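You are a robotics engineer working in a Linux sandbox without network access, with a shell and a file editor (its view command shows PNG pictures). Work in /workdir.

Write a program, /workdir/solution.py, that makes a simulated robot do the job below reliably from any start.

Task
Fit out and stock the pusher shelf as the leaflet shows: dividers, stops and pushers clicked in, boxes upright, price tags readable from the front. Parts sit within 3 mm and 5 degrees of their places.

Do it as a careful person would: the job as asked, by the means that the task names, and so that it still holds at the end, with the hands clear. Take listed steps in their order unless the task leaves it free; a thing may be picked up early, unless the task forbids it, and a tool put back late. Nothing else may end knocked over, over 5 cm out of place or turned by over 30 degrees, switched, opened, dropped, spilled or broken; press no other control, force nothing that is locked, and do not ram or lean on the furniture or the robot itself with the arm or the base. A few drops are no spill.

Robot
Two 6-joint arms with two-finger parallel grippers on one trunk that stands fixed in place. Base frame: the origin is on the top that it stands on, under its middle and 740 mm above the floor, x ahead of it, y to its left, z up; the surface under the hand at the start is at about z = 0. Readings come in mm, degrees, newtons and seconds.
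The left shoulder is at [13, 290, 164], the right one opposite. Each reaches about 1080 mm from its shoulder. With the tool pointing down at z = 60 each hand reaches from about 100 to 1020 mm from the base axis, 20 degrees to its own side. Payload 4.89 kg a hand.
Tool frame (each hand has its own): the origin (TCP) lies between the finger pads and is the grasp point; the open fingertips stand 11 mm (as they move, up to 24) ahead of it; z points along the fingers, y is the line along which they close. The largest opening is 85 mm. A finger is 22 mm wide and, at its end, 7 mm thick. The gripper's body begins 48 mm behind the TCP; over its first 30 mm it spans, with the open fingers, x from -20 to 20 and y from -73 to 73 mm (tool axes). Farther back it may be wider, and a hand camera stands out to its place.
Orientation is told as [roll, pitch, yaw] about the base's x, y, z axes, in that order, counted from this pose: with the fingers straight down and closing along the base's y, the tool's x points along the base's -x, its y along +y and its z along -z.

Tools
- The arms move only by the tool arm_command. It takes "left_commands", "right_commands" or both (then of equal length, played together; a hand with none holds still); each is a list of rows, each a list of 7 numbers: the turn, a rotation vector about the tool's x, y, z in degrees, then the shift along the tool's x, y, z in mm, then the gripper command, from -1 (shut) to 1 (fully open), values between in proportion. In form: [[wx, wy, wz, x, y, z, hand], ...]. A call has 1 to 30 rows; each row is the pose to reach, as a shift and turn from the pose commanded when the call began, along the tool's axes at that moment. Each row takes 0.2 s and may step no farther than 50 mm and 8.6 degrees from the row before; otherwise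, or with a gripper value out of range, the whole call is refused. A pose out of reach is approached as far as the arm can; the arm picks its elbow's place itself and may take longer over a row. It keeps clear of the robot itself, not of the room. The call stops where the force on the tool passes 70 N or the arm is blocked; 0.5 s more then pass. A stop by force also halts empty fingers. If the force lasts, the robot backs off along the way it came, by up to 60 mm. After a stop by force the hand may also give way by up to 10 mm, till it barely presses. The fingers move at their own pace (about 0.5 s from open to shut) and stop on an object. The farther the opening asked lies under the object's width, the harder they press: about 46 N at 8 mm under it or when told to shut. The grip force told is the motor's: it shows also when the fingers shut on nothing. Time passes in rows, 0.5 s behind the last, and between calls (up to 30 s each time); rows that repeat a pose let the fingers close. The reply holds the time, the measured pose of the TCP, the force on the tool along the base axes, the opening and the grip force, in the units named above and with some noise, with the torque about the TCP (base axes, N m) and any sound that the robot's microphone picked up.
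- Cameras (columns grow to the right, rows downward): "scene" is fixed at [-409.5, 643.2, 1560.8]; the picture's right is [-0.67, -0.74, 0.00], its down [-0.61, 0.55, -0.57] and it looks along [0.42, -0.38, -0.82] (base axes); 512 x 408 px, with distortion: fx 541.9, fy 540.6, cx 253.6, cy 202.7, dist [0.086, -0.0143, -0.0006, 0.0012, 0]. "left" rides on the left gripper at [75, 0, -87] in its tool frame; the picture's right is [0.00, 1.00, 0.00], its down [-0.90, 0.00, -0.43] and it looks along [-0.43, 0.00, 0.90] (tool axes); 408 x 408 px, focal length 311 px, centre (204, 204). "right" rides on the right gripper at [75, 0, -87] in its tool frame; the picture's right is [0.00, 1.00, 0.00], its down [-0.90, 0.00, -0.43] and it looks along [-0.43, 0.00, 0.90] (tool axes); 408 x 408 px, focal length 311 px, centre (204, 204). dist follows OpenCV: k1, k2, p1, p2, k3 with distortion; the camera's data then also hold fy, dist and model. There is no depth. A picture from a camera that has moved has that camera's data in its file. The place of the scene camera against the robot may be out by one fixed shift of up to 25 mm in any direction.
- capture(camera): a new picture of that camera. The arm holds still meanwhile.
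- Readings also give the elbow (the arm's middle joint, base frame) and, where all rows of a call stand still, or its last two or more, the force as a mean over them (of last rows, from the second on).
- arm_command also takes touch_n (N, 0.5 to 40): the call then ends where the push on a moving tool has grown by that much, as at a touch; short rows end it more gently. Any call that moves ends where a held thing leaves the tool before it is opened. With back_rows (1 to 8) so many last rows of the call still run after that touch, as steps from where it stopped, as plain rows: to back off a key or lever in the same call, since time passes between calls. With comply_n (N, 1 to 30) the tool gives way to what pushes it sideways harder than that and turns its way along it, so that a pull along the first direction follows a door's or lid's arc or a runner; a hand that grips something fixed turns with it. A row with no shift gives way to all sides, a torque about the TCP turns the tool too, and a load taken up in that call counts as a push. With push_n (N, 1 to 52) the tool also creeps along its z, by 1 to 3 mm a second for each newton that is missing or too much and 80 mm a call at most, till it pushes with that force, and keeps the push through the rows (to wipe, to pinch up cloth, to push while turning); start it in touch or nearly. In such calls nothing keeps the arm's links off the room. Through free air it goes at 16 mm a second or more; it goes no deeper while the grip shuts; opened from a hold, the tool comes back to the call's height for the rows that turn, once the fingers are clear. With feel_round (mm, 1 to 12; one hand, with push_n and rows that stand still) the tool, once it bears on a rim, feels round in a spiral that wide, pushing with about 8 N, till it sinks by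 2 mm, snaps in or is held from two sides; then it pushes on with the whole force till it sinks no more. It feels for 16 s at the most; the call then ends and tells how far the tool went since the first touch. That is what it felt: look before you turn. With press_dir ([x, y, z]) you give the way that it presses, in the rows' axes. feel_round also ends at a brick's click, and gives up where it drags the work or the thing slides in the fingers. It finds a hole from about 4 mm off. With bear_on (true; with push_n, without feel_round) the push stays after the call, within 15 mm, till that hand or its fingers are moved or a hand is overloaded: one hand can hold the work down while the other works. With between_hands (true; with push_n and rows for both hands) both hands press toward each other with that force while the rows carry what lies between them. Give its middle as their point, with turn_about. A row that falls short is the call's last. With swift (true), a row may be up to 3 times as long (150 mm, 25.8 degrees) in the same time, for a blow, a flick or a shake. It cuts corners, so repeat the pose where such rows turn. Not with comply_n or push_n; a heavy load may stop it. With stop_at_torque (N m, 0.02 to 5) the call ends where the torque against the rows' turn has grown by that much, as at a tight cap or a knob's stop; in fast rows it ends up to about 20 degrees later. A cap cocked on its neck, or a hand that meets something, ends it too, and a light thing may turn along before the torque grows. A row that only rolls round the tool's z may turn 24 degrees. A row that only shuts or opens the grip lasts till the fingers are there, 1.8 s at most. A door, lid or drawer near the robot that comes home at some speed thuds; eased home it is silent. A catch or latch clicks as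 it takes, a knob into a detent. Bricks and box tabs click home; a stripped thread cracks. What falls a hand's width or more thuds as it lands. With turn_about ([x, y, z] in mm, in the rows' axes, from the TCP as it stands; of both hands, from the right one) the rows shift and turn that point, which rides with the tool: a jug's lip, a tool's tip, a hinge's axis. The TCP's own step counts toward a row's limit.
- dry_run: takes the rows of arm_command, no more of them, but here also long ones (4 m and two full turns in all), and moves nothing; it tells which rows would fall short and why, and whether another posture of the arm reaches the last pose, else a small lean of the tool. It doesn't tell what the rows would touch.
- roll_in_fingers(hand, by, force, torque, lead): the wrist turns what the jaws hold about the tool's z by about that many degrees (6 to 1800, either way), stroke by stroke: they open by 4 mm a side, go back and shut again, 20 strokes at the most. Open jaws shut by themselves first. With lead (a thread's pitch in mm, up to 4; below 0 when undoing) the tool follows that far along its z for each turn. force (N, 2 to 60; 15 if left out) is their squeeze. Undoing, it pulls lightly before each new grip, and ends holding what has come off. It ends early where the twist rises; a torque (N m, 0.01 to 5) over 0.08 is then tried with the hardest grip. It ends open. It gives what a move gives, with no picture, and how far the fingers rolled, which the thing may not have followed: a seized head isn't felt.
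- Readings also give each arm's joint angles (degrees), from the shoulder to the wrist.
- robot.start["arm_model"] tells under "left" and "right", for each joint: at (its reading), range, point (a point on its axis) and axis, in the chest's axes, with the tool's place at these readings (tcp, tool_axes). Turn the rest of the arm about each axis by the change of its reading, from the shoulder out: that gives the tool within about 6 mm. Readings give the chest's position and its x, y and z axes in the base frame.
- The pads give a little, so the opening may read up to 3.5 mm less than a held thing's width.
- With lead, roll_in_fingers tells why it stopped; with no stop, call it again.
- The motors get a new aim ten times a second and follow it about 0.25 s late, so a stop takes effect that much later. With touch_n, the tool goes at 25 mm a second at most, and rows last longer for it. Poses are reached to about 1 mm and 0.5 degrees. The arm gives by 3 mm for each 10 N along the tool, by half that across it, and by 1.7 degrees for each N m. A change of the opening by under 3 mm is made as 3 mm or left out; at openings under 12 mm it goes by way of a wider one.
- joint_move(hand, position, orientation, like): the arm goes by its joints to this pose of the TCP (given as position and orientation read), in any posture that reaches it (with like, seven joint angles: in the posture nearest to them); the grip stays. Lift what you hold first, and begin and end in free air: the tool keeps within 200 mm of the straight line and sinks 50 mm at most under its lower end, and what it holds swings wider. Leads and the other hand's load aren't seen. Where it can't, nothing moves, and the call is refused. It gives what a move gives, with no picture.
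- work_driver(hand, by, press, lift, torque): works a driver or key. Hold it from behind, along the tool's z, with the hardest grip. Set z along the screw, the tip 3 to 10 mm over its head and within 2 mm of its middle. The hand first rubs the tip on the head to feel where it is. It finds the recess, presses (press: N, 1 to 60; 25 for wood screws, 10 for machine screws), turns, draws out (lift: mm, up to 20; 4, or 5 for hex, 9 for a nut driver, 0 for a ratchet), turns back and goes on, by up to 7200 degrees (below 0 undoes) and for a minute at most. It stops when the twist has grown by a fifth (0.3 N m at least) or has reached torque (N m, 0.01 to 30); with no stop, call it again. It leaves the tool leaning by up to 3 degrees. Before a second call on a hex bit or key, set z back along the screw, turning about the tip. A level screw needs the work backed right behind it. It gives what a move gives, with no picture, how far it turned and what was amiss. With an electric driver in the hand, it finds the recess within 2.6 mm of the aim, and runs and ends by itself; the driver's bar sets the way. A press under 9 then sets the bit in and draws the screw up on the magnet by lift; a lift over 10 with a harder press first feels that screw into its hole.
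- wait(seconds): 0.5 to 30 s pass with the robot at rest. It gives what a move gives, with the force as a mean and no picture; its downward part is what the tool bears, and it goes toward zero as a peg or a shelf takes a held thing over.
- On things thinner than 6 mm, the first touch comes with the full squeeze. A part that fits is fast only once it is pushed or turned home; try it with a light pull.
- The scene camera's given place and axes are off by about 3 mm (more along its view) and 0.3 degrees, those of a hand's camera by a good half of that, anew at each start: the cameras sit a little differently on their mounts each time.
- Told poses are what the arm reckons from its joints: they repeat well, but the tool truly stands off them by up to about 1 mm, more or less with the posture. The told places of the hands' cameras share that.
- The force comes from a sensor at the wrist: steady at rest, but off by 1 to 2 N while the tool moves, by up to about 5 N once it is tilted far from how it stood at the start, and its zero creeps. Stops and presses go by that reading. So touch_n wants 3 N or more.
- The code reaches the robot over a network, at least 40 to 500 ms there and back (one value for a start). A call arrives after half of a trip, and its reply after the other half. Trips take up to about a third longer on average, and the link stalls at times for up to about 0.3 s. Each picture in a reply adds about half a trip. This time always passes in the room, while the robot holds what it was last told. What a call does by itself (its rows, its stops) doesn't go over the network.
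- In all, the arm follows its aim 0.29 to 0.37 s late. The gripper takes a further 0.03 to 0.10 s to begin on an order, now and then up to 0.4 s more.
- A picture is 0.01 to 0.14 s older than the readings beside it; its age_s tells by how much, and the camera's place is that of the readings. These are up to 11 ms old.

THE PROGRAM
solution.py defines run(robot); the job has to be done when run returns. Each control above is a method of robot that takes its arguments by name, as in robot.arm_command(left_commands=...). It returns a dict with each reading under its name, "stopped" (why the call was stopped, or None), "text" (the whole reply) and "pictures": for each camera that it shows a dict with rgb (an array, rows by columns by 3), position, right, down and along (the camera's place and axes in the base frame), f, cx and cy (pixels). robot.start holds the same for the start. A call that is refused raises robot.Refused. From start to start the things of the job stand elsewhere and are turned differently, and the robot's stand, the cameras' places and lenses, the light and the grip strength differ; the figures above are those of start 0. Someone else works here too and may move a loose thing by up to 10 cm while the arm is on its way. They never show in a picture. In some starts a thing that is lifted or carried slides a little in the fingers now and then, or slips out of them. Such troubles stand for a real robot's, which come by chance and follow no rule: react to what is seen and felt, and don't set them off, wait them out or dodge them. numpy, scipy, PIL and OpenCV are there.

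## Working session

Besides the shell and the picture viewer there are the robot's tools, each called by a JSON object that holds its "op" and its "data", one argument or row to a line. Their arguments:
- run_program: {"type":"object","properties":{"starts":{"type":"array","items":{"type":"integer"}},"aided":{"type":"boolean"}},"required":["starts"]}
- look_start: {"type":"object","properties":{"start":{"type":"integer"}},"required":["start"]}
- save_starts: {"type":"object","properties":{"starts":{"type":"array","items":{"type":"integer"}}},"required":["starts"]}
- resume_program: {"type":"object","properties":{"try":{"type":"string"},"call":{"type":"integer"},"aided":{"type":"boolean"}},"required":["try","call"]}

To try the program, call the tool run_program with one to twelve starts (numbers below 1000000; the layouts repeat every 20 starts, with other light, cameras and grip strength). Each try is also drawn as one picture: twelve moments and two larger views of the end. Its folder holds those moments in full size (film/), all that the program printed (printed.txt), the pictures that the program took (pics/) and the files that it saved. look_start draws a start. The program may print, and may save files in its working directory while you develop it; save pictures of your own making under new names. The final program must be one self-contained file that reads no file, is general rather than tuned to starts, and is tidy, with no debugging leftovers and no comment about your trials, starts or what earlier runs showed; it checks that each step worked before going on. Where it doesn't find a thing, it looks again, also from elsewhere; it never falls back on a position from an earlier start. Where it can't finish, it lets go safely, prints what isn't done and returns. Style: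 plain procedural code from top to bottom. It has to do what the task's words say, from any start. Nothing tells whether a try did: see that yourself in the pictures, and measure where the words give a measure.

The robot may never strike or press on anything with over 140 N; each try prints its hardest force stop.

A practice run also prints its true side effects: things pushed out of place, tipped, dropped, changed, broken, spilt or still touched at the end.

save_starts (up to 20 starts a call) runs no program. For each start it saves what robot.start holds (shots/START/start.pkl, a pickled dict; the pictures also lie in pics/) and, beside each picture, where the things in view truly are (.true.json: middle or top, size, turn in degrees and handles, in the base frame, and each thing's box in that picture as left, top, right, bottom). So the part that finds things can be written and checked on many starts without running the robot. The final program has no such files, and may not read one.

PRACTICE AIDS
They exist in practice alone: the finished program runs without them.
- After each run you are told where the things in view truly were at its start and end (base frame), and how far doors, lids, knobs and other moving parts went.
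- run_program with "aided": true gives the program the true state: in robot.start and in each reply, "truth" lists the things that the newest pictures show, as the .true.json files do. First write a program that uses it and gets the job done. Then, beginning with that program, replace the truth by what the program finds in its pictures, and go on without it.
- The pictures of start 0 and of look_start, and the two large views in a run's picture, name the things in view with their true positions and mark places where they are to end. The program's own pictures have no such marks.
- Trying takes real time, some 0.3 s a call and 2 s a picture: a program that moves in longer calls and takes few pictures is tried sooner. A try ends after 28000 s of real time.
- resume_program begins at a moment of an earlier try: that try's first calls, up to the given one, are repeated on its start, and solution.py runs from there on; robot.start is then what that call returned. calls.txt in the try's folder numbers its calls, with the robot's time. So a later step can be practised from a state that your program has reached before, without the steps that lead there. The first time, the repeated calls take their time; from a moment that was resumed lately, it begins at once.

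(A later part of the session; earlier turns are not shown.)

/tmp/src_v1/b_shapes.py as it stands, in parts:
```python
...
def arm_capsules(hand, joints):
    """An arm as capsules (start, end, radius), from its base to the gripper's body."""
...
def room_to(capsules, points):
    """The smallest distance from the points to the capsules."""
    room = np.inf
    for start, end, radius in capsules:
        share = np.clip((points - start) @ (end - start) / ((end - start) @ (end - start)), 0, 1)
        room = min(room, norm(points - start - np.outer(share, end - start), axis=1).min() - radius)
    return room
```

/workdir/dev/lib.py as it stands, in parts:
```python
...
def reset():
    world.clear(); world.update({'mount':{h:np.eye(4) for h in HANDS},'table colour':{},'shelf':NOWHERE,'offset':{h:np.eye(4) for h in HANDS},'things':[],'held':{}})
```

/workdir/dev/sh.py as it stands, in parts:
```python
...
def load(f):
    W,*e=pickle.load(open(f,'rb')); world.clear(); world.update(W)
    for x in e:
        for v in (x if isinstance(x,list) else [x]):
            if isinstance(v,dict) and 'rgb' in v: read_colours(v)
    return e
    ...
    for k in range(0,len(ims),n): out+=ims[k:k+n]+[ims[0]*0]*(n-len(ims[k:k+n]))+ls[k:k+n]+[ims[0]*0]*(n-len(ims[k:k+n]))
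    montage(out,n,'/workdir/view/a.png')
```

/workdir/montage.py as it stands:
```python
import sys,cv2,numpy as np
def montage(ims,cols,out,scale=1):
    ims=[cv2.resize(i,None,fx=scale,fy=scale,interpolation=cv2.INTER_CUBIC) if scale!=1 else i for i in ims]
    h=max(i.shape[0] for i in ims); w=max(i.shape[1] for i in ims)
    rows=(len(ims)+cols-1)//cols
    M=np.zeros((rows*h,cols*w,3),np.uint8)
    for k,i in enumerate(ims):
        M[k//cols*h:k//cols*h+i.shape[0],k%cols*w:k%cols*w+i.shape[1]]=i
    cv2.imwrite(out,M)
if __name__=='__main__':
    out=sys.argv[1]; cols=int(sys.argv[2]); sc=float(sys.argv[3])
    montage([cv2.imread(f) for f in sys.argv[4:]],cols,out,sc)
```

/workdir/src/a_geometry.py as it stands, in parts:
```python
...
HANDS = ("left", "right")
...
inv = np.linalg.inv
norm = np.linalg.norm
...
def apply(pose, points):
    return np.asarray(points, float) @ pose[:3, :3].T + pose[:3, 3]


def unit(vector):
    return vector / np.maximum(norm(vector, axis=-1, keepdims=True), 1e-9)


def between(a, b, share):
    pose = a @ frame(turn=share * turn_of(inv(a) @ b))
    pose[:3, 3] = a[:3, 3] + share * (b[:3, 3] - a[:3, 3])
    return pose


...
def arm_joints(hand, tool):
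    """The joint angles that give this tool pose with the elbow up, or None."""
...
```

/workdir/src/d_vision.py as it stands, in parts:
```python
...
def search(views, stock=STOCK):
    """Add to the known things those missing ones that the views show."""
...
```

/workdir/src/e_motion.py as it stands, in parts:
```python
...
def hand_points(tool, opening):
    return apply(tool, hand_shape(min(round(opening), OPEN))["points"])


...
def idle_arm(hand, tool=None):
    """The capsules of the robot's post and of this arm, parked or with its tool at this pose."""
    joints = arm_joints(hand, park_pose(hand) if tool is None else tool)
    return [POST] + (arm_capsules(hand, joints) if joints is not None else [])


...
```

{"op": "run_program", "data": {
  "starts": [0,3]
}}

```text
start 0: the program ran to its end; ended at 72 s after 456 calls; force stops 0; side effects: none; picture: runs/019_start0/film.png
truly, at the start (base frame, mm): mini zip bag box middle [281.0, -316.0, 45.0], turned -99.0 degrees; mini zip bag box middle [458.0, -319.0, 45.0], turned -152.0 degrees; red price tag middle [255.0, -480.0, 8.0], turned -62.0 degrees; ice cube bag box middle [368.0, -343.0, 45.0], turned 179.0 degrees; ice cube bag box middle [477.0, -429.0, 45.0], turned -71.0 degrees; blue price tag middle [107.0, -138.0, 8.0], turned -106.0 degrees; bag clip box middle [286.0, -239.0, 45.0], turned -49.0 degrees; bag clip box middle [414.0, -228.0, 45.0], turned -86.0 degrees; green price tag middle [334.0, -403.0, 8.0], turned -93.0 degrees; shelf divider middle [113.0, 114.0, 27.0], turned 31.0 degrees; shelf divider middle [202.0, 207.0, 27.0], turned -5.0 degrees; shelf divider middle [303.0, 220.0, 27.0], turned -4.0 degrees; shelf divider middle [420.0, 188.0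, 27.0], turned -14.0 degrees; lane pusher middle [233.0, 346.0, 18.0], turned 29.0 degrees; front stop middle [439.0, 311.0, 18.0], turned -6.0 degrees; lane pusher middle [299.0, 337.0, 33.0], turned -90.0 degrees
truly, at the end (base frame, mm): mini zip bag box middle [281.0, -316.0, 45.0], turned -99.0 degrees; mini zip bag box middle [458.0, -319.0, 45.0], turned -152.0 degrees; red price tag middle [255.0, -480.0, 8.0], turned -62.0 degrees; ice cube bag box middle [368.0, -343.0, 45.0], turned 179.0 degrees; ice cube bag box middle [477.0, -429.0, 45.0], turned -71.0 degrees; blue price tag middle [107.0, -138.0, 8.0], turned -106.0 degrees; bag clip box middle [286.0, -239.0, 45.0], turned -49.0 degrees; bag clip box middle [414.0, -228.0, 45.0], turned -86.0 degrees; green price tag middle [334.0, -403.0, 8.0], turned -93.0 degrees; shelf divider middle [113.0, 114.0, 27.0], turned 31.0 degrees; shelf divider middle [202.0, 207.0, 27.0], turned -5.0 degrees; shelf divider middle [303.0, 220.0, 27.0], turned -4.0 degrees; shelf divider middle [420.0, 188.0, 27.0], turned -14.0 degrees; lane pusher middle [233.0, 346.0, 18.0], turned 29.0 degrees; front stop middle [439.0, 311.0, 18.0], turned -6.0 degrees; lane pusher middle [299.0, 337.0, 33.0], turned -90.0 degrees

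start 3: the program ran to its end; ended at 60 s after 456 calls; force stops 0; side effects: none; picture: runs/019_start3/film.png
truly, at the start (base frame, mm): mini zip bag box middle [316.0, -326.0, 45.0], turned -95.0 degrees; mini zip bag box middle [487.0, -286.0, 45.0], turned -81.0 degrees; red price tag middle [221.0, -452.0, 8.0], turned -67.0 degrees; ice cube bag box middle [389.0, -336.0, 45.0], turned -113.0 degrees; ice cube bag box middle [405.0, -431.0, 45.0], turned -7.0 degrees; blue price tag middle [200.0, -270.0, 8.0], turned 25.0 degrees; bag clip box middle [307.0, -252.0, 45.0], turned -87.0 degrees; bag clip box middle [404.0, -251.0, 45.0], turned -114.0 degrees; green price tag middle [116.0, -244.0, 8.0], turned -81.0 degrees; shelf divider middle [188.0, 214.0, 27.0], turned -19.0 degrees; shelf divider middle [280.0, 218.0, 27.0], turned -7.0 degrees; shelf divider middle [438.0, 189.0, 27.0], turned -16.0 degrees; shelf divider middle [359.0, 217.0, 27.0], turned -12.0 degrees; front stop middle [259.0, 450.0, 18.0], turned -12.0 degrees; front stop middle [394.0, 329.0, 18.0], turned -16.0 degrees; lane pusher middle [289.0, 345.0, 33.0], turned -98.0 degrees
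truly, at the end (base frame, mm): mini zip bag box middle [316.0, -326.0, 45.0], turned -95.0 degrees; mini zip bag box middle [487.0, -286.0, 45.0], turned -81.0 degrees; red price tag middle [221.0, -452.0, 8.0], turned -67.0 degrees; ice cube bag box middle [389.0, -336.0, 45.0], turned -113.0 degrees; ice cube bag box middle [405.0, -431.0, 45.0], turned -7.0 degrees; blue price tag middle [200.0, -270.0, 8.0], turned 25.0 degrees; bag clip box middle [307.0, -252.0, 45.0], turned -87.0 degrees; bag clip box middle [404.0, -251.0, 45.0], turned -114.0 degrees; green price tag middle [116.0, -244.0, 8.0], turned -81.0 degrees; shelf divider middle [188.0, 214.0, 27.0], turned -19.0 degrees; shelf divider middle [280.0, 218.0, 27.0], turned -7.0 degrees; shelf divider middle [438.0, 189.0, 27.0], turned -16.0 degrees; shelf divider middle [359.0, 217.0, 27.0], turned -12.0 degrees; front stop middle [259.0, 450.0, 18.0], turned -12.0 degrees; lane pusher middle [179.0, 336.0, 33.0], turned -102.0 degrees; front stop middle [394.0, 329.0, 18.0], turned -16.0 degrees
```

```bash
cd /workdir; export OMP_NUM_THREADS=1 OPENBLAS_NUM_THREADS=1; cat > dev/t18.py <<'EOF'
exec(open('/workdir/dev/lib.py').read())
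import re,collections
D=pickle.load(open('runs/019_start0/probe.pkl','rb'))+pickle.load(open('runs/019_start3/probe.pkl','rb'))
reset(); R=[]; C=collections.Counter()
for hand,mid,tool,op,n,t in D:
    m=re.search(r'\(row (\d+): (.*?); short by ([\d.]+)',t)
    if m and int(m[1])!=n: C['early '+m[2]]+=1; continue
    why=m[2] if m else 'ok'; C[hand+' '+why]+=1
    pose=between(tool,mid,float(m[3])/90) if m else tool
    R.append((hand,pose,op,why,float(m[3]) if m else 0))
print(C)
pickle.dump(R,open('data/probe.pkl','wb'))
B=np.array([60,420,0.])
rows=[]
for hand,pose,op,why,sh in R:
    j=arm_joints(hand,pose)
    if j is None: continue
    A=arm_capsules(hand,j); O=A if hand=='left' else idle_arm('left')[1:]; pts=hand_points(pose,op)
    k=np.argmin(norm((pts-B)[:,:2],axis=1)); loc=apply(inv(pose),pts[k])
    rows.append((hand,why,sh,[round(room_to([a],pts)) for a in O[:3]],op,(pts[k]-B).round(),loc.round()))
for h in HANDS:
  for w in sorted({r[1] for r in rows}):
    X=np.array([r[3] for r in rows if r[:2]==(h,w)])
    if len(X): print(h,w,len(X),'min',np.percentile(X.min(1),[0,10,50,90,100]),'base',np.percentile(X[:,0],[0,10,50,90,100]))
for r in [r for r in rows if 'body' in r[1]][:40]: print(r[0][0],*r[2:])
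EOF
python3 dev/t18.py
```

```text
Counter({'left ok': 349, "left the arm would meet the robot's body": 266, 'right ok': 177, "right the arm would meet the robot's body": 84, 'right the arm would meet the other arm': 20, "early the arm would meet the robot's body": 4})
left ok 349 min [ 11.  28.  47.  72. 104.] base [ 15.   36.   61.   89.2 118. ]
left the arm would meet the robot's body 266 min [ 19.   25.   34.   61.5 101. ] base [ 20.   33.5  60.5  94.  114. ]
right ok 177 min [  6.  18.  39.  58. 116.] base [  8.  19.  40.  60. 116.]
right the arm would meet the other arm 20 min [ 5.   9.8 21.5 39.2 41. ] base [ 5.  14.3 28.5 78.  80. ]
right the arm would meet the robot's body 84 min [18.  23.3 35.  53.4 92. ] base [18.  23.3 36.  53.4 96. ]
l 14.0 [59, 29, 42] 85 [  16. -126.  140.] [ 95.  12. -96.]
l 21.0 [34, 63, 108] 85 [95. 38. 44.] [11. 50. 11.]
l 17.0 [94, 73, 84] 30 [146. -70. 113.] [ -2.  65. -68.]
l 14.0 [110, 35, 43] 30 [167. -62. 122.] [-14.  65. -68.]
r 18.0 [49, 58, 181] 30 [117.  -3.  51.] [ 14. -45. -22.]
l 28.0 [52, 64, 102] 30 [88. 81. 66.] [-14. -45. -22.]
l 30.0 [102, 46, 54] 30 [ 78. 151. 113.] [ 14. -65. -68.]
r 6.0 [52, 67, 100] 30 [  62. -103.   92.] [-14. -51. -35.]
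r 38.0 [34, 62, 120] 85 [100. -19.  81.] [-14. -69. -84.]
l 8.0 [25, 44, 83] 85 [ 87.  33. 109.] [-14. -74. -37.]
l 20.0 [47, 59, 99] 30 [96. 63. 91.] [ 14. -50. -33.]
l 18.0 [47, 75, 112] 30 [105. -46.  28.] [11. 22. 24.]
l 10.0 [64, 46, 59] 85 [126.  40.  80.] [ -5.  75. -40.]
l 7.0 [71, 34, 43] 30 [137. -24. 153.] [  95.   14. -108.]
l 13.0 [35, 71, 93] 30 [ 33. -97.  44.] [ 11. -22.  24.]
l 16.0 [105, 40, 48] 30 [166. -49. 111.] [-14.  65. -68.]
l 24.0 [32, 31, 39] 85 [99. 11. 85.] [-14. -74. -37.]
l 10.0 [90, 24, 32] 85 [158.  12. 128.] [-56.  14. -85.]
r 41.0 [36, 74, 196] 85 [102.  19.  55.] [-14. -75. -40.]
l 8.0 [73, 27, 35] 85 [  96. -104.  156.] [  95.   14. -108.]
r 32.0 [35, 63, 180] 85 [102. -14.  68.] [-14.  74. -37.]
l 23.0 [66, 29, 40] 30 [134.  -9. 120.] [-14.  65. -68.]
r 38.0 [28, 48, 93] 85 [ 55. -79.  89.] [ 14. -73. -35.]
l 25.0 [56, 38, 46] 30 [  62. -108.  140.] [ 90. -12. -85.]
l 6.0 [35, 46, 54] 85 [ 73. -72.  63.] [11. 50. 11.]
l 14.0 [74, 62, 73] 85 [133.  50.  90.] [ 14. -74. -42.]
r 10.0 [31, 43, 152] 30 [ 92. -38.  83.] [ 14. -65. -68.]
l 17.0 [50, 35, 56] 30 [100. -62.  84.] [-14.  45. -22.]
r 32.0 [32, 51, 135] 85 [ 99.  19. 103.] [ 14.  69. -84.]
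l 13.0 [76, 94, 129] 85 [ 89. 113.  82.] [-14. -75. -40.]
l 48.0 [32, 67, 116] 85 [ 78. -63.  83.] [-14.  75. -40.]
l 18.0 [94, 23, 31] 85 [152.  57.  92.] [-56.  14. -85.]
l 32.0 [94, 26, 34] 85 [ 58. 151.  64.] [ 90. -12. -85.]
l 21.0 [66, 31, 43] 30 [  42. -127.  111.] [ 14. -61. -58.]
l 20.0 [113, 54, 62] 30 [170. -60. 107.] [-56.  14. -85.]
l 8.0 [83, 73, 89] 30 [145. -43. 131.] [-14. -65. -68.]
l 20.0 [53, 42, 58] 30 [111.  50.  31.] [  9. -22.  24.]
l 20.0 [69, 50, 70] 85 [125.  56. 146.] [  97.  -12. -101.]
l 21.0 [37, 79, 101] 85 [103.  21.  68.] [-11. -50.  10.]
l 7.0 [48, 27, 36] 30 [74. 89. 28.] [11. 22. 24.]
```

```bash
cd /workdir; export OMP_NUM_THREADS=1 OPENBLAS_NUM_THREADS=1; cat > dev/t19.py <<'EOF'
exec(open('/workdir/dev/lib.py').read())
R=pickle.load(open('data/probe.pkl','rb')); B=np.array([60,420,0.])
R=[r for r in R if 'other' not in r[3]]
P=np.array([r[1] for r in R]); hit=np.array(['body' in r[3] for r in R]); op=np.array([r[2] for r in R]); left=np.array([r[0]=='left' for r in R])
def pts(local): return np.einsum('nij,j->ni',P[:,:3,:3],np.array(local,float))+P[:,:3,3]-B
import matplotlib; matplotlib.use('Agg'); import matplotlib.pyplot as plt
fig,ax=plt.subplots(2,4,figsize=(15,8))
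for k,loc in enumerate([(0,0,0),(0,0,-60),(0,0,-120),(75,0,-87)]):
    p=pts(loc)
    for row,sel in enumerate((left,~left)):
        a=ax[row,k]; a.plot(*p[sel&~hit,:2].T,'.',c='g',ms=3); a.plot(*p[sel&hit,:2].T,'.',c='r',ms=4); a.set_aspect(1); a.set_title(str(loc)); a.grid()
plt.tight_layout(); plt.savefig('view/a.png',dpi=75)
EOF
python3 dev/t19.py
```

```text
Traceback (most recent call last):
  File "/workdir/dev/t19.py", line 6, in <module>
    import matplotlib; matplotlib.use('Agg'); import matplotlib.pyplot as plt
    ^^^^^^^^^^^^^^^^^
ModuleNotFoundError: No module named 'matplotlib'
```

```bash
cd /workdir; export OMP_NUM_THREADS=1 OPENBLAS_NUM_THREADS=1; cat > dev/t19.py <<'EOF'
exec(open('/workdir/dev/lib.py').read())
R=pickle.load(open('data/probe.pkl','rb')); B=np.array([60,420,0.])
R=[r for r in R if 'other' not in r[3]]
P=np.array([r[1] for r in R]); hit=np.array(['body' in r[3] for r in R]); op=np.array([r[2] for r in R]); left=np.array([r[0]=='left' for r in R])
def pts(local): return np.einsum('nij,j->ni',P[:,:3,:3],np.array(local,float))+P[:,:3,3]-B
ims=[]
for sel in (left,~left):
  for loc in [(0,0,0),(0,0,-60),(0,0,-120)]:
    p=pts(loc); im=np.full((420,330,3),255,'u1')
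    for r in (100,150,200): cv2.circle(im,(60,240),r,(200,200,200),1)
    for q,h in zip(p[sel],hit[sel]): cv2.circle(im,(int(60+q[0]),int(240+q[1])),2,(0,0,255) if h else (0,160,0),-1)
    ims.append(im)
montage(ims,3,'view/a.png')
EOF
python3 dev/t19.py
```

```text
(no output)
```

View /workdir/view/a.png

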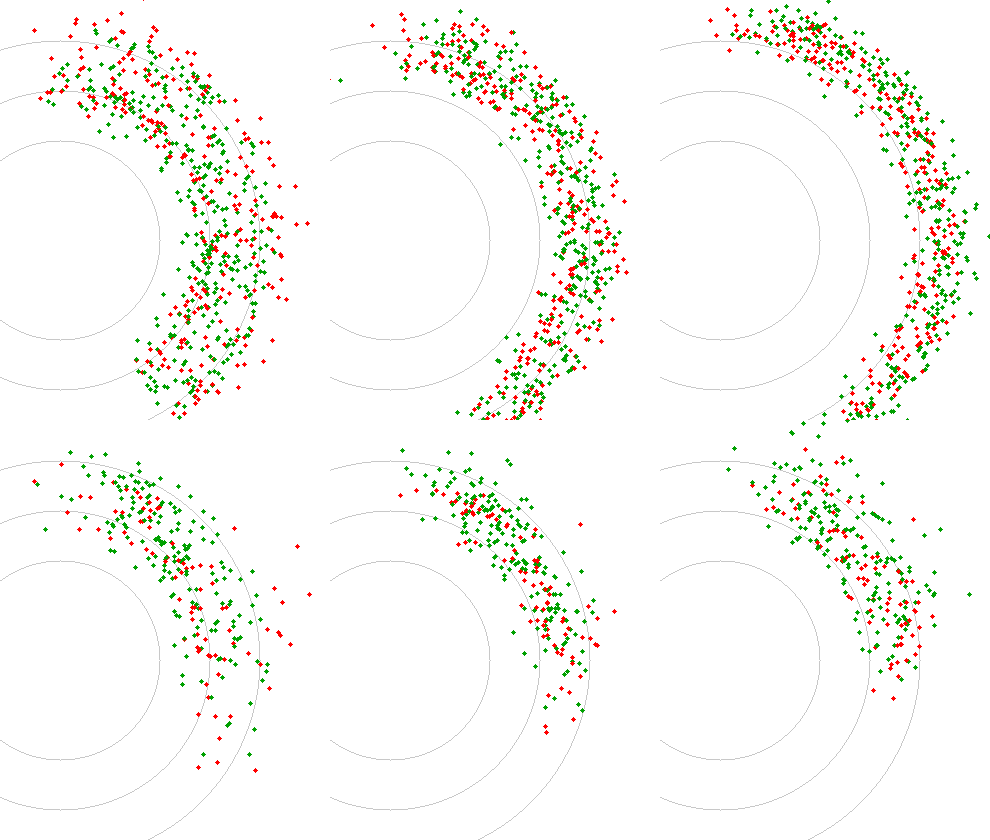

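```bash
cd /workdir; export OMP_NUM_THREADS=1 OPENBLAS_NUM_THREADS=1; cat > dev/t20.py <<'EOF'
exec(open('/workdir/dev/lib.py').read())
R=pickle.load(open('data/probe.pkl','rb')); B=np.array([60,420,0.])
R=[r for r in R if 'other' not in r[3] and r[0]=='right']
hit=np.array(['body' in r[3] for r in R])
def dist(p,kind,a,b,h,cx=0,cy=0):
    p=p-B-(cx,cy,0)
    if kind=='cyl': d=np.stack([np.hypot(p[...,0],p[...,1])-a,p[...,2]-h],-1)
    else: d=np.stack([abs(p[...,0])-a,abs(p[...,1])-b,p[...,2]-h],-1)
    return norm(np.maximum(d,0),axis=-1)+np.minimum(d.max(-1),0)
for name,H in (('op',[hand_points(r[1],r[2])[::5] for r in R]),('85',[hand_points(r[1],85)[::5] for r in R])):
  res=[]
  for kind,a,h in itertools.product(('cyl','box'),(50,60,70,80,90,100,110,120),(5,20,50,100,150,200)):
    d=np.array([dist(p,kind,a,a,h).min() for p in H]); m=np.median(d[hit])
    res.append((np.median(abs(d[hit]-m)).round(1),d[hit].std().round(1),(d[~hit]<m-3).sum(),kind,a,h,m.round(1)))
  print(name,*sorted(res)[:4],sep='\n  ')
for r in [r for r in R if 'body' in r[3]][:45]:
    p=r[1][:3,3]-B; z=r[1][:3,2]; o=unit(p*(1,1,0)); H=hand_points(r[1],r[2])
    print(r[2],r[4],'rho',round(np.hypot(*p[:2])),'az',round(np.degrees(np.arctan2(p[1],p[0]))),'z',round(p[2]),'zrad',(z@o).round(2),'yrad',abs(r[1][:3,1]@o).round(2),'xrad',(r[1][:3,0]@o).round(2),'d',dist(H,'cyl',75,0,100).min().round(),'low',H[:,2].min().round(), arm_joints('right',r[1]).round())
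EOF
python3 dev/t20.py
```

```text
op
  (np.float64(5.9), np.float64(14.7), np.int64(22), 'cyl', 120, 100, np.float64(-12.0))
  (np.float64(6.0), np.float64(15.0), np.int64(24), 'cyl', 110, 100, np.float64(-2.9))
  (np.float64(6.1), np.float64(15.9), np.int64(71), 'box', 120, 20, np.float64(10.7))
  (np.float64(6.6), np.float64(16.4), np.int64(69), 'box', 110, 5, np.float64(26.0))
85
  (np.float64(2.5), np.float64(14.6), np.int64(9), 'cyl', 120, 100, np.float64(-17.1))
  (np.float64(3.0), np.float64(14.7), np.int64(15), 'cyl', 110, 100, np.float64(-8.1))
  (np.float64(3.3), np.float64(16.2), np.int64(12), 'cyl', 50, 50, np.float64(56.0))
  (np.float64(3.4), np.float64(16.2), np.int64(10), 'cyl', 60, 50, np.float64(46.3))
30 18.0 rho 154 az 14 z 42 zrad -0.19 yrad 0.85 xrad -0.49 d 42.0 low 14.0 [ 61.  59.  74. 170.  46. 116.]
30 6.0 rho 158 az -69 z 48 zrad -0.3 yrad 0.91 xrad 0.29 d 45.0 low 19.0 [  64.   37.   91.  123.   61. -116.]
85 38.0 rho 201 az 1 z 44 zrad 0.49 yrad 0.78 xrad 0.38 d 27.0 low 25.0 [  71.   59.   82.  199.  103. -166.]
85 41.0 rho 178 az 26 z 31 zrad 0.04 yrad 0.97 xrad 0.25 d 29.0 low 7.0 [ 62.  65.  65. 174.  49. 159.]
85 32.0 rho 149 az 22 z 38 zrad -0.19 yrad 0.79 xrad 0.59 d 28.0 low 17.0 [ 66.  61.  50. 120.  64. -83.]
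85 38.0 rho 161 az -59 z 41 zrad -0.2 yrad 0.96 xrad -0.21 d 21.0 low 17.0 [  67.   38.   86.  123.   75. -155.]
30 10.0 rho 165 az 0 z 35 zrad 0.12 yrad 0.9 xrad -0.41 d 24.0 low 5.0 [ 69.  51.  74. 150.  88. 137.]
85 32.0 rho 174 az -5 z 30 zrad 0.15 yrad 0.82 xrad -0.54 d 25.0 low 11.0 [ 71.  58.  50. 109.  99.  20.]
30 14.0 rho 143 az -63 z 47 zrad -0.77 yrad 0.63 xrad -0.12 d 35.0 low 14.0 [  59.   40.  107.  172.   43. -141.]
30 25.0 rho 188 az -59 z 49 zrad 0.25 yrad 0.96 xrad 0.08 d 34.0 low 20.0 [  78.   38.   87.  125.  112. -126.]
85 10.0 rho 144 az -21 z 41 zrad -0.44 yrad 0.73 xrad 0.52 d 25.0 low 17.0 [ 61.  49.  97. 191.  59. -41.]
30 20.0 rho 148 az -87 z 43 zrad -0.34 yrad 0.83 xrad 0.44 d 39.0 low 12.0 [ 61.  40.  98. 126.  34.  34.]
85 21.0 rho 185 az -73 z 50 zrad 0.37 yrad 0.88 xrad 0.31 d 16.0 low 29.0 [70. 52. 57. 72. 80. 24.]
30 24.0 rho 140 az -11 z 35 zrad -0.44 yrad 0.51 xrad 0.74 d 36.0 low 2.0 [  61.   49.   82.  152.   56. -143.]
85 13.0 rho 134 az -27 z 47 zrad -0.44 yrad 0.68 xrad 0.59 d 15.0 low 2.0 [  64.   49.  101.  200.   64. -139.]
85 27.0 rho 151 az -1 z 45 zrad 0.03 yrad 0.77 xrad 0.64 d 23.0 low 11.0 [ 68.  49.  83. 169.  79. -57.]
85 21.0 rho 221 az -7 z 42 zrad 0.32 yrad 0.95 xrad 0.05 d 53.0 low 15.0 [ 71.  59.  48. 107. 109. -15.]
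30 28.0 rho 165 az -83 z 32 zrad -0.11 yrad 0.93 xrad 0.36 d 33.0 low 6.0 [ 74.  34.  95. 133.  83. -91.]
85 8.0 rho 148 az -2 z 36 zrad -0.17 yrad 0.75 xrad 0.63 d 16.0 low 4.0 [  65.   50.   75.  145.   71. -162.]
85 34.0 rho 212 az 8 z 50 zrad 0.34 yrad 0.29 xrad 0.9 d 55.0 low 34.0 [  72.   58.   53.  129.  104. -134.]
85 23.0 rho 160 az -67 z 37 zrad -0.14 yrad 0.92 xrad 0.37 d 18.0 low 17.0 [  73.   35.   95.  140.   89. -108.]
30 11.0 rho 139 az -20 z 49 zrad -0.04 yrad 0.62 xrad 0.78 d 25.0 low 23.0 [  70.   47.   69.  123.   88. -128.]
30 28.0 rho 170 az -18 z 39 zrad 0.05 yrad 0.98 xrad -0.18 d 26.0 low 14.0 [ 70.  49.  67. 122.  92.   8.]
30 4.0 rho 132 az -67 z 49 zrad -0.09 yrad 0.44 xrad 0.89 d 31.0 low 17.0 [ 68.  44.  74. 104.  69. -72.]
85 37.0 rho 188 az -2 z 34 zrad 0.1 yrad 0.46 xrad 0.88 d 52.0 low 21.0 [ 70.  62.  40. 100.  97. -80.]
85 20.0 rho 171 az -26 z 32 zrad -0.09 yrad 0.98 xrad -0.15 d 26.0 low 11.0 [ 68.  42.  90. 156.  87.  13.]
85 38.0 rho 173 az -61 z 33 zrad -0.01 yrad 0.87 xrad -0.5 d 30.0 low 20.0 [ 73.  37.  89. 129.  92.  73.]
30 23.0 rho 162 az -46 z 45 zrad -0.16 yrad 0.97 xrad 0.2 d 43.0 low 16.0 [63. 60. 44. 68. 69.  4.]
30 17.0 rho 180 az -98 z 38 zrad 0.31 yrad 0.87 xrad 0.37 d 29.0 low 4.0 [ 70.  43.  78.  92.  61. -93.]
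30 15.0 rho 138 az -5 z 48 zrad -0.21 yrad 0.51 xrad -0.83 d 33.0 low 14.0 [ 64.  49.  87. 171.  65.  41.]
30 53.0 rho 258 az -15 z 44 zrad 0.47 yrad 0.87 xrad -0.17 d 92.0 low 11.0 [ 71.  60.  47.  99. 119. 164.]
85 13.0 rho 179 az 18 z 49 zrad 0.08 yrad 0.99 xrad -0.11 d 31.0 low 29.0 [ 61.  63.  73. 193.  53. 150.]
85 41.0 rho 182 az -57 z 46 zrad 0.1 yrad 0.99 xrad 0.1 d 28.0 low 27.0 [  70.   42.   75.  104.   88. -138.]
85 39.0 rho 226 az -19 z 49 zrad 0.35 yrad 0.93 xrad 0.13 d 56.0 low 21.0 [ 71.  59.  44.  91. 111.  -8.]
85 53.0 rho 264 az -26 z 41 zrad 0.56 yrad 0.65 xrad 0.52 d 90.0 low -8.0 [ 74.  55.  92. 196. 132. -31.]
30 8.0 rho 170 az -34 z 45 zrad 0.23 yrad 0.91 xrad -0.35 d 17.0 low 16.0 [ 72.  52.  56.  96. 100.  38.]
30 10.0 rho 126 az -9 z 48 zrad -0.56 yrad 0.47 xrad 0.68 d 22.0 low 21.0 [ 62.  51.  68. 121.  53. -79.]
30 17.0 rho 218 az -37 z 32 zrad 0.39 yrad 0.16 xrad -0.91 d 15.0 low 2.0 [ 74.  44.  84. 135. 118. 103.]
30 20.0 rho 174 az -59 z 32 zrad 0.11 yrad 0.89 xrad 0.44 d 30.0 low 6.0 [ 74.  39.  84. 122.  97.  17.]
30 10.0 rho 165 az -79 z 37 zrad -0.17 yrad 0.98 xrad 0.08 d 44.0 low 9.0 [  64.   39.   89.  113.   55. -124.]
30 24.0 rho 155 az -40 z 45 zrad -0.07 yrad 0.85 xrad -0.52 d 27.0 low 20.0 [ 69.  43.  76. 119.  86. 168.]
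30 37.0 rho 196 az -90 z 33 zrad 0.44 yrad 0.85 xrad 0.3 d 34.0 low 11.0 [66. 56. 60. 60. 59. 16.]
30 24.0 rho 182 az -60 z 33 zrad 0.13 yrad 0.92 xrad -0.37 d 33.0 low 7.0 [  70.   44.   73.  101.   86. -163.]
85 14.0 rho 172 az -10 z 27 zrad -0.09 yrad 0.97 xrad -0.23 d 26.0 low 12.0 [ 68.  58.  48. 101.  86.   1.]
30 31.0 rho 150 az -36 z 36 zrad -0.38 yrad 0.92 xrad -0.1 d 41.0 low 8.0 [62. 64. 38. 66. 63. 13.]
```

```bash
cd /workdir; export OMP_NUM_THREADS=1 OPENBLAS_NUM_THREADS=1; cat > dev/t21.py <<'EOF'
exec(open('/workdir/dev/lib.py').read())
R=pickle.load(open('data/probe.pkl','rb')); B=np.array([60,420,0.])
def cyl(p,a,h):
    p=p-B; d=np.stack([np.hypot(p[...,0],p[...,1])-a,p[...,2]-h],-1); return (norm(np.maximum(d,0),axis=-1)+np.minimum(d.max(-1),0)).min()
def seg(a,b): return room_to([b],np.linspace(a[0],a[1],25))-a[2]
X=[];Y=[];Hn=[]
for hand,pose,op,why,sh in R:
    j=arm_joints(hand,pose)
    if j is None: continue
    A=arm_capsules(hand,j); O=A if hand=='left' else idle_arm('left')[1:]; pts=hand_points(pose,85)[::3]
    base=(B,B+(0,0,60),68); mast=(np.array([-100,0,0.]),np.array([-100,0,900.]),25)
    X.append([room_to([base],pts),room_to([O[1]],pts),room_to([O[2]],pts),room_to([(B+(0,0,100),B+(0,0,164),68)],pts),min(seg(a,O[0]) for a in A[4:]),min(seg(a,O[1]) for a in A[5:]),min(seg(a,O[2]) for a in A[5:]),min(seg(a,mast) for a in A[2:5]),room_to([A[4]],pts[apply(inv(pose),pts)[:,2]>-130]),j[2],j[4]])
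    Y.append(why); Hn.append(hand)
X=np.array(X); Y=np.array(Y); Hn=np.array(Hn); names='base shoulder upper column link-base link-sh link-up mast fore elbow swing'.split()
pickle.dump((X,Y,Hn),open('data/probeX.pkl','wb'))
for h in HANDS:
    ok=(Y=='ok')&(Hn==h); bad=(Y!='ok')&(Hn==h)
    print(h,ok.sum(),bad.sum())
    for k,n in enumerate(names): print('  ',n.ljust(10),'ok',np.percentile(X[ok,k],[0,1,5,20,100]).round(),'bad',np.percentile(X[bad,k],[0,5,20,50]).round())
EOF
python3 dev/t21.py
```

```text
left 349 266
   base       ok [ 14.  24.  33.  44. 124.] bad [22. 30. 36. 65.]
   shoulder   ok [ 12.  19.  25.  35. 130.] bad [14. 23. 26. 30.]
   upper      ok [ 31.  34.  38.  48. 167.] bad [31. 33. 35. 43.]
   column     ok [ 12.  27.  36.  48. 119.] bad [25. 31. 38. 60.]
   link-base  ok [ 40.  41.  48.  63. 158.] bad [40. 43. 44. 72.]
   link-sh    ok [ 31.  36.  42.  56. 164.] bad [29. 37. 42. 56.]
   link-up    ok [ 23.  27.  33.  47. 165.] bad [23. 28. 31. 54.]
   mast       ok [ 83. 117. 142. 194. 417.] bad [ 76. 124. 168. 229.]
   fore       ok [  9.  30.  41.  75. 156.] bad [ 12.  55.  93. 122.]
   elbow      ok [135. 137. 141. 146. 159.] bad [140. 143. 148. 155.]
   swing      ok [ 74.  77.  82.  92. 145.] bad [61. 74. 84. 93.]
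right 177 104
   base       ok [ 19.  21.  27.  37. 116.] bad [12. 23. 30. 36.]
   shoulder   ok [  8.  16.  24.  34. 139.] bad [10. 21. 30. 47.]
   upper      ok [ 34.  40.  46.  76. 195.] bad [ 35.  39.  65. 116.]
   column     ok [ 10.  13.  17.  29. 126.] bad [ 5. 17. 24. 34.]
   link-base  ok [ 15.  26.  32.  48. 173.] bad [20. 34. 49. 63.]
   link-sh    ok [ 18.  26.  37.  53. 155.] bad [18. 34. 48. 67.]
   link-up    ok [ 39.  46.  65.  98. 245.] bad [ 43.  52.  85. 126.]
   mast       ok [ 42.  47.  63.  75. 159.] bad [48. 61. 74. 92.]
   fore       ok [ 58.  78. 101. 115. 204.] bad [ 25.  87. 120. 141.]
   elbow      ok [ 28.  42.  53.  62. 123.] bad [37. 41. 55. 75.]
   swing      ok [ 29.  30.  40.  64. 120.] bad [31. 49. 61. 82.]
```

```bash
cd /workdir; export OMP_NUM_THREADS=1 OPENBLAS_NUM_THREADS=1; cat > dev/t22.py <<'EOF'
exec(open('/workdir/dev/lib.py').read())
import re
from scipy.optimize import differential_evolution
D=pickle.load(open('runs/019_start0/probe.pkl','rb'))+pickle.load(open('runs/019_start3/probe.pkl','rb'))
B=np.array([60,420,0.])
def seg(a,b): return room_to([b],np.linspace(a[0],a[1],25))-a[2]
X=[];Y=[];S=[]
for hand,mid,pose,op,n,t in D:
    j=arm_joints(hand,pose); m=re.search(r'short by ([\d.]+)',t)
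    A=arm_capsules(hand,j); O=A if hand=='left' else idle_arm('left')[1:]; pts=hand_points(pose,85)[::3]
    base=(B,B+(0,0,60),68)
    X.append([room_to([base],pts),room_to([O[1]],pts),room_to([O[2]],pts),min(seg(a,O[0]) for a in A[4:]),min(seg(a,O[2]) for a in A[5:]),room_to([A[4]],pts[apply(inv(pose),pts)[:,2]>-130]),170-j[2]])
    Y.append(m is None); S.append((hand,float(m[1]) if m else 0,j.round(),t[40:150]))
X=np.array(X);Y=np.array(Y)
r=differential_evolution(lambda t:np.sum((X>t).all(1)!=Y),[(0,60)]*X.shape[1],seed=1,maxiter=300,tol=0)
print(r.x.round(),r.fun,len(Y)); room=(X-r.x).min(1)
for lo,hi in ((-99,-15),(-15,-10),(-10,-5),(-5,0),(0,5),(5,10),(10,20),(20,99)): s=(room>lo)&(room<=hi); print(lo,hi,s.sum(),Y[s].mean().round(2))
for k in np.flatnonzero((room>5)&~Y)[:20]: print(X[k].round(),*S[k][:3])
EOF
python3 dev/t22.py
```

```text
[27.  5. 33. 21. 29.  8.  6.] 50.0 900
-99 -15 114 0.0
-15 -10 79 0.01
-10 -5 91 0.07
-5 0 86 0.19
0 5 58 0.79
5 10 143 0.93
10 20 212 0.98
20 99 117 0.99
[ 33.  55.  98.  76. 112. 173.  80.] right 6.0 [  65.   37.   90.  123.   61. -115.]
[ 37.  13. 124.  51. 176. 154. 123.] right 10.0 [67. 59. 47. 97. 76. 53.]
[ 69.  97. 154.  60.  42.  36.  14.] left 53.0 [-36.  11. 156. 139. 148.  93.]
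[33. 54. 87. 95. 81. 55. 19.] left 4.0 [ 42.  -9. 151. 109. 120. -75.]
[ 45.  50. 168.  40. 115.  88. 122.] right 21.0 [ 73.  59.  48. 106. 109. -14.]
[ 33.  26.  82.  33.  94. 153.  97.] right 4.0 [ 68.  44.  73. 103.  69. -72.]
[ 36.  28. 151.  29. 122. 101. 128.] right 37.0 [ 72.  61.  42. 101.  96. -78.]
[ 38.  16.  62.  66. 100. 126.  82.] right 7.0 [ 71.  37.  88. 127.  88. 116.]
[ 34.  45. 135.  35. 119. 108. 130.] right 44.0 [ 73.  62.  40.  97. 104.  19.]
[ 52.  42. 157.  32.  98.  80. 116.] right 20.0 [ 73.  57.  54. 119. 113. 141.]
[ 49.  43. 156.  45. 133. 132. 107.] right 11.0 [ 69.  68.  63. 192.  84. 119.]
[ 50.  37. 152.  30. 113.  75. 125.] right 32.0 [ 73.  59.  45. 101. 107. -67.]
[ 54.  50. 164.  41. 124.  90. 130.] right 32.0 [ 72.  63.  40.  91. 109. 133.]
[ 34.  50.  70. 103. 113.  84.  25.] left 4.0 [-45.  -1. 145.  99. 111. 118.]
[ 32.  62. 111.  64.  48.  44.  14.] left 4.0 [-27.  -1. 156. 122. 136. 113.]
```

```bash
cd /workdir; cat > dev/slides.py <<'EOF'
import re,sys,glob,numpy as np,collections
for d in sorted(glob.glob(f'/workdir/runs/{sys.argv[1]}_start*')):
    kind=None; n=collections.Counter()
    for l in open(d+'/log.txt'):
        m=re.search(r'take (\w+>\w+) \w+ (\w+) .* w([\d.]+) open.* tilt (\d+->\d+)',l)
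        if m: kind=m.groups(); n['take']+=1
        m=re.search(r'c(\d+)\] +(grip|confirm \w+) (\[.*?\] \[.*?\]) (\d+) ([\d.]+) (\d+) TRUE \[(.*?)\] yaw (-?\d+) tilt (\S+)/(\S+)',l)
        if m:
            t=np.array(m[7].split(),float); dt=abs(float(m[9])-float(m[10])); dt=min(dt,abs(180-float(m[9])-float(m[10])))
            if np.abs(t).max()<25 and (np.abs(t).max()>=2 or dt>=3): print(d[-7:],'c'+m[1],*kind,m[2],re.sub(' +',' ',m[3]),m[4],m[5],'#'+m[6],'TRUE',t,m[8],m[9],m[10])
        if 'left the tool' in l: n['slip']+=1
    print(d[-11:],dict(n))
EOF
python3 dev/slides.py 015 | cut -c1-170
```

```text
_start0 c89 left>shelf divider 3 0->0 grip [ 0.1 -0.6 -1.9] [-0.2 0.4 0. ] 58 1.0 #2 TRUE [ 0. -2. -0.] -0 1 1
/015_start0 {'take': 31}
_start1 c305 left>shelf stop 4.2 8->8 grip [-0.6 -0.2 -0.1] [-0.1 0. -0. ] 0 0.0 #30 TRUE [-0.  2.  0.] -0 0 0
/015_start1 {'take': 20}
015_start13 {'take': 27, 'slip': 1}
start16 c921 right>shelf box 56 0->0 confirm True [-0.9 -1.2 0. ] [0. 0. 0.2] 44 0.46 #46 TRUE [-0. -2.  0.] -0 0 0
015_start16 {'take': 24}
start19 c368 right>shelf box 30 0->0 grip [-0.4 0.2 -2.4] [-1. -0.1 -0. ] 64 0.9 #36 TRUE [-0. -2.  0.] -0 0 0
start19 c371 right>shelf box 30 0->0 grip [-0.3 -0.5 -2.2] [-0.9 -0. 0. ] 60 1.0 #37 TRUE [ 0. -2. -1.] 0 0 0
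015_start19 {'take': 21}
_start3 c183 left>shelf tag 52 8->8 grip [-2.9 -0.4 -3.2] [0.1 3.4 0. ] 34 0.89 #14 TRUE [ 1. -2. -1.] 1 0 0
_start3 c208 right>shelf tag 30 15->15 grip [ 0.8 0. -0.4] [-1.5 -0. 0.1] 25 0.66 #17 TRUE [2. 1. 0.] -1 0 0
_start3 c233 right>shelf tag 30 15->15 grip [ 0.2 -0.1 -0.8] [ 1.6 -0. 0.1] 25 0.66 #20 TRUE [-1.  2. -1.] -1 0 0
_start3 c258 left>shelf stop 4.2 0->0 grip [-0.5 0. -0.2] [ 0.1 -0. 0.1] 0 0.0 #23 TRUE [ -0.   2. -14.] 1 0 0
_start3 c261 left>shelf stop 4.2 0->0 grip [ 0.2 -0.2 -0.1] [-0. 0.1 0.1] 0 0.0 #24 TRUE [ -0.  -1. -14.] -0 0 0
_start3 c281 left>shelf stop 4.2 15->15 grip [0.4 0.5 0. ] [ 0. -0. 0.1] 0 0.0 #26 TRUE [ 1. -2.  0.] 0 0 0
_start3 c345 right>shelf box 30 0->0 grip [ 0.1 -1.7 9.7] [-2.7 0. -0. ] 34 0.62 #34 TRUE [ -2.  -1. -13.] -1 0 0
_start3 c348 right>shelf box 30 0->0 grip [ 0.3 -2.5 -2.7] [-2.9 0.1 0.1] 33 0.58 #35 TRUE [  0.   1. -18.] 0 1 0
_start3 c369 right>shelf box 30 0->0 grip [ 0.4 -3.6 -12.1] [0.7 0. 0.1] 37 0.51 #36 TRUE [-3. -0. -0.] 0 1 0
_start3 c435 right>shelf box 56 15->15 grip [-1.9 -0.3 -2.8] [ 0.1 -0.6 0. ] 44 0.72 #45 TRUE [-1.  2.  0.] -0 0 0
_start3 c459 right>shelf box 56 0->0 grip [ 1.1 0.7 -3.8] [0.1 1.2 0. ] 75 0.83 #48 TRUE [-2.  1. -0.] 0 0 0
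_start3 c469 right>shelf box 56 0->0 confirm True [0.4 0.9 0. ] [ 0. 0. -0.] 39 0.45 #50 TRUE [2. 1. 0.] 0 0 0
_start3 c560 right>shelf pusher 18 15->15 grip [-4. 1. -5.9] [ 0.1 -5.5 0. ] 14 0.45 #60 TRUE [ 1.  2. -0.] 0 0 0
/015_start3 {'take': 20}
/015_start5 {'take': 23, 'slip': 4}
/015_start7 {'take': 25}
```

```bash
cd /workdir; ls shots/0/pics start0/pics; python3 -c "
import json
d=json.load(open('shots/0/pics/000_scene.true.json'))
print(type(d), d.keys() if isinstance(d,dict) else len(d))
T=d['things'] if isinstance(d,dict) else d
print(T[0]); print(sorted({t['name'] for t in T}))
if isinstance(d,dict): print({k:v for k,v in d.items() if k!='things'})
"; ls data view pics | tr '\n' ' ' | cut -c1-1500
```

```text
shots/0/pics:
000_left.json
000_left.png
000_left.true.json
000_right.json
000_right.png
000_right.true.json
000_scene.json
000_scene.png
000_scene.true.json

start0/pics:
000_left.json
000_left.png
000_right.json
000_right.png
000_scene.json
000_scene.png
<class 'dict'> dict_keys(['time_s', 'things'])
{'name': 'mini zip bag box', 'centre': [281.0, -316.0, 45.0], 'size': [56.0, 30.0, 90.0], 'yaw': -99.0, 'tilt': 0, 'foot_top_z': [0.0, 90.0], 'box': [313, 160, 333, 187]}
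['bag clip box', 'blue price tag', 'front stop', 'green price tag', 'ice cube bag box', 'lane pusher', 'mini zip bag box', 'red price tag', 'shelf divider']
{'time_s': 0.0}
data: L0.pkl L1.pkl L10.pkl L11.pkl L12.pkl L13.pkl L14.pkl L15.pkl L16.pkl L17.pkl L18.pkl L19.pkl L2.pkl L3.pkl L4.pkl L5.pkl L6.pkl L7.pkl L8.pkl L9.pkl probe.pkl probeX.pkl px.pkl survey0.pkl survey15.pkl survey16.pkl survey17.pkl survey19.pkl survey5.pkl survey7.pkl survey9.pkl w0.pkl w15.pkl w16.pkl w17.pkl w19.pkl w5.pkl w7.pkl w9.pkl  pics:  view: a.png b.png c.png leaf.png leaf2.png o.png s1.png s2.png 
```

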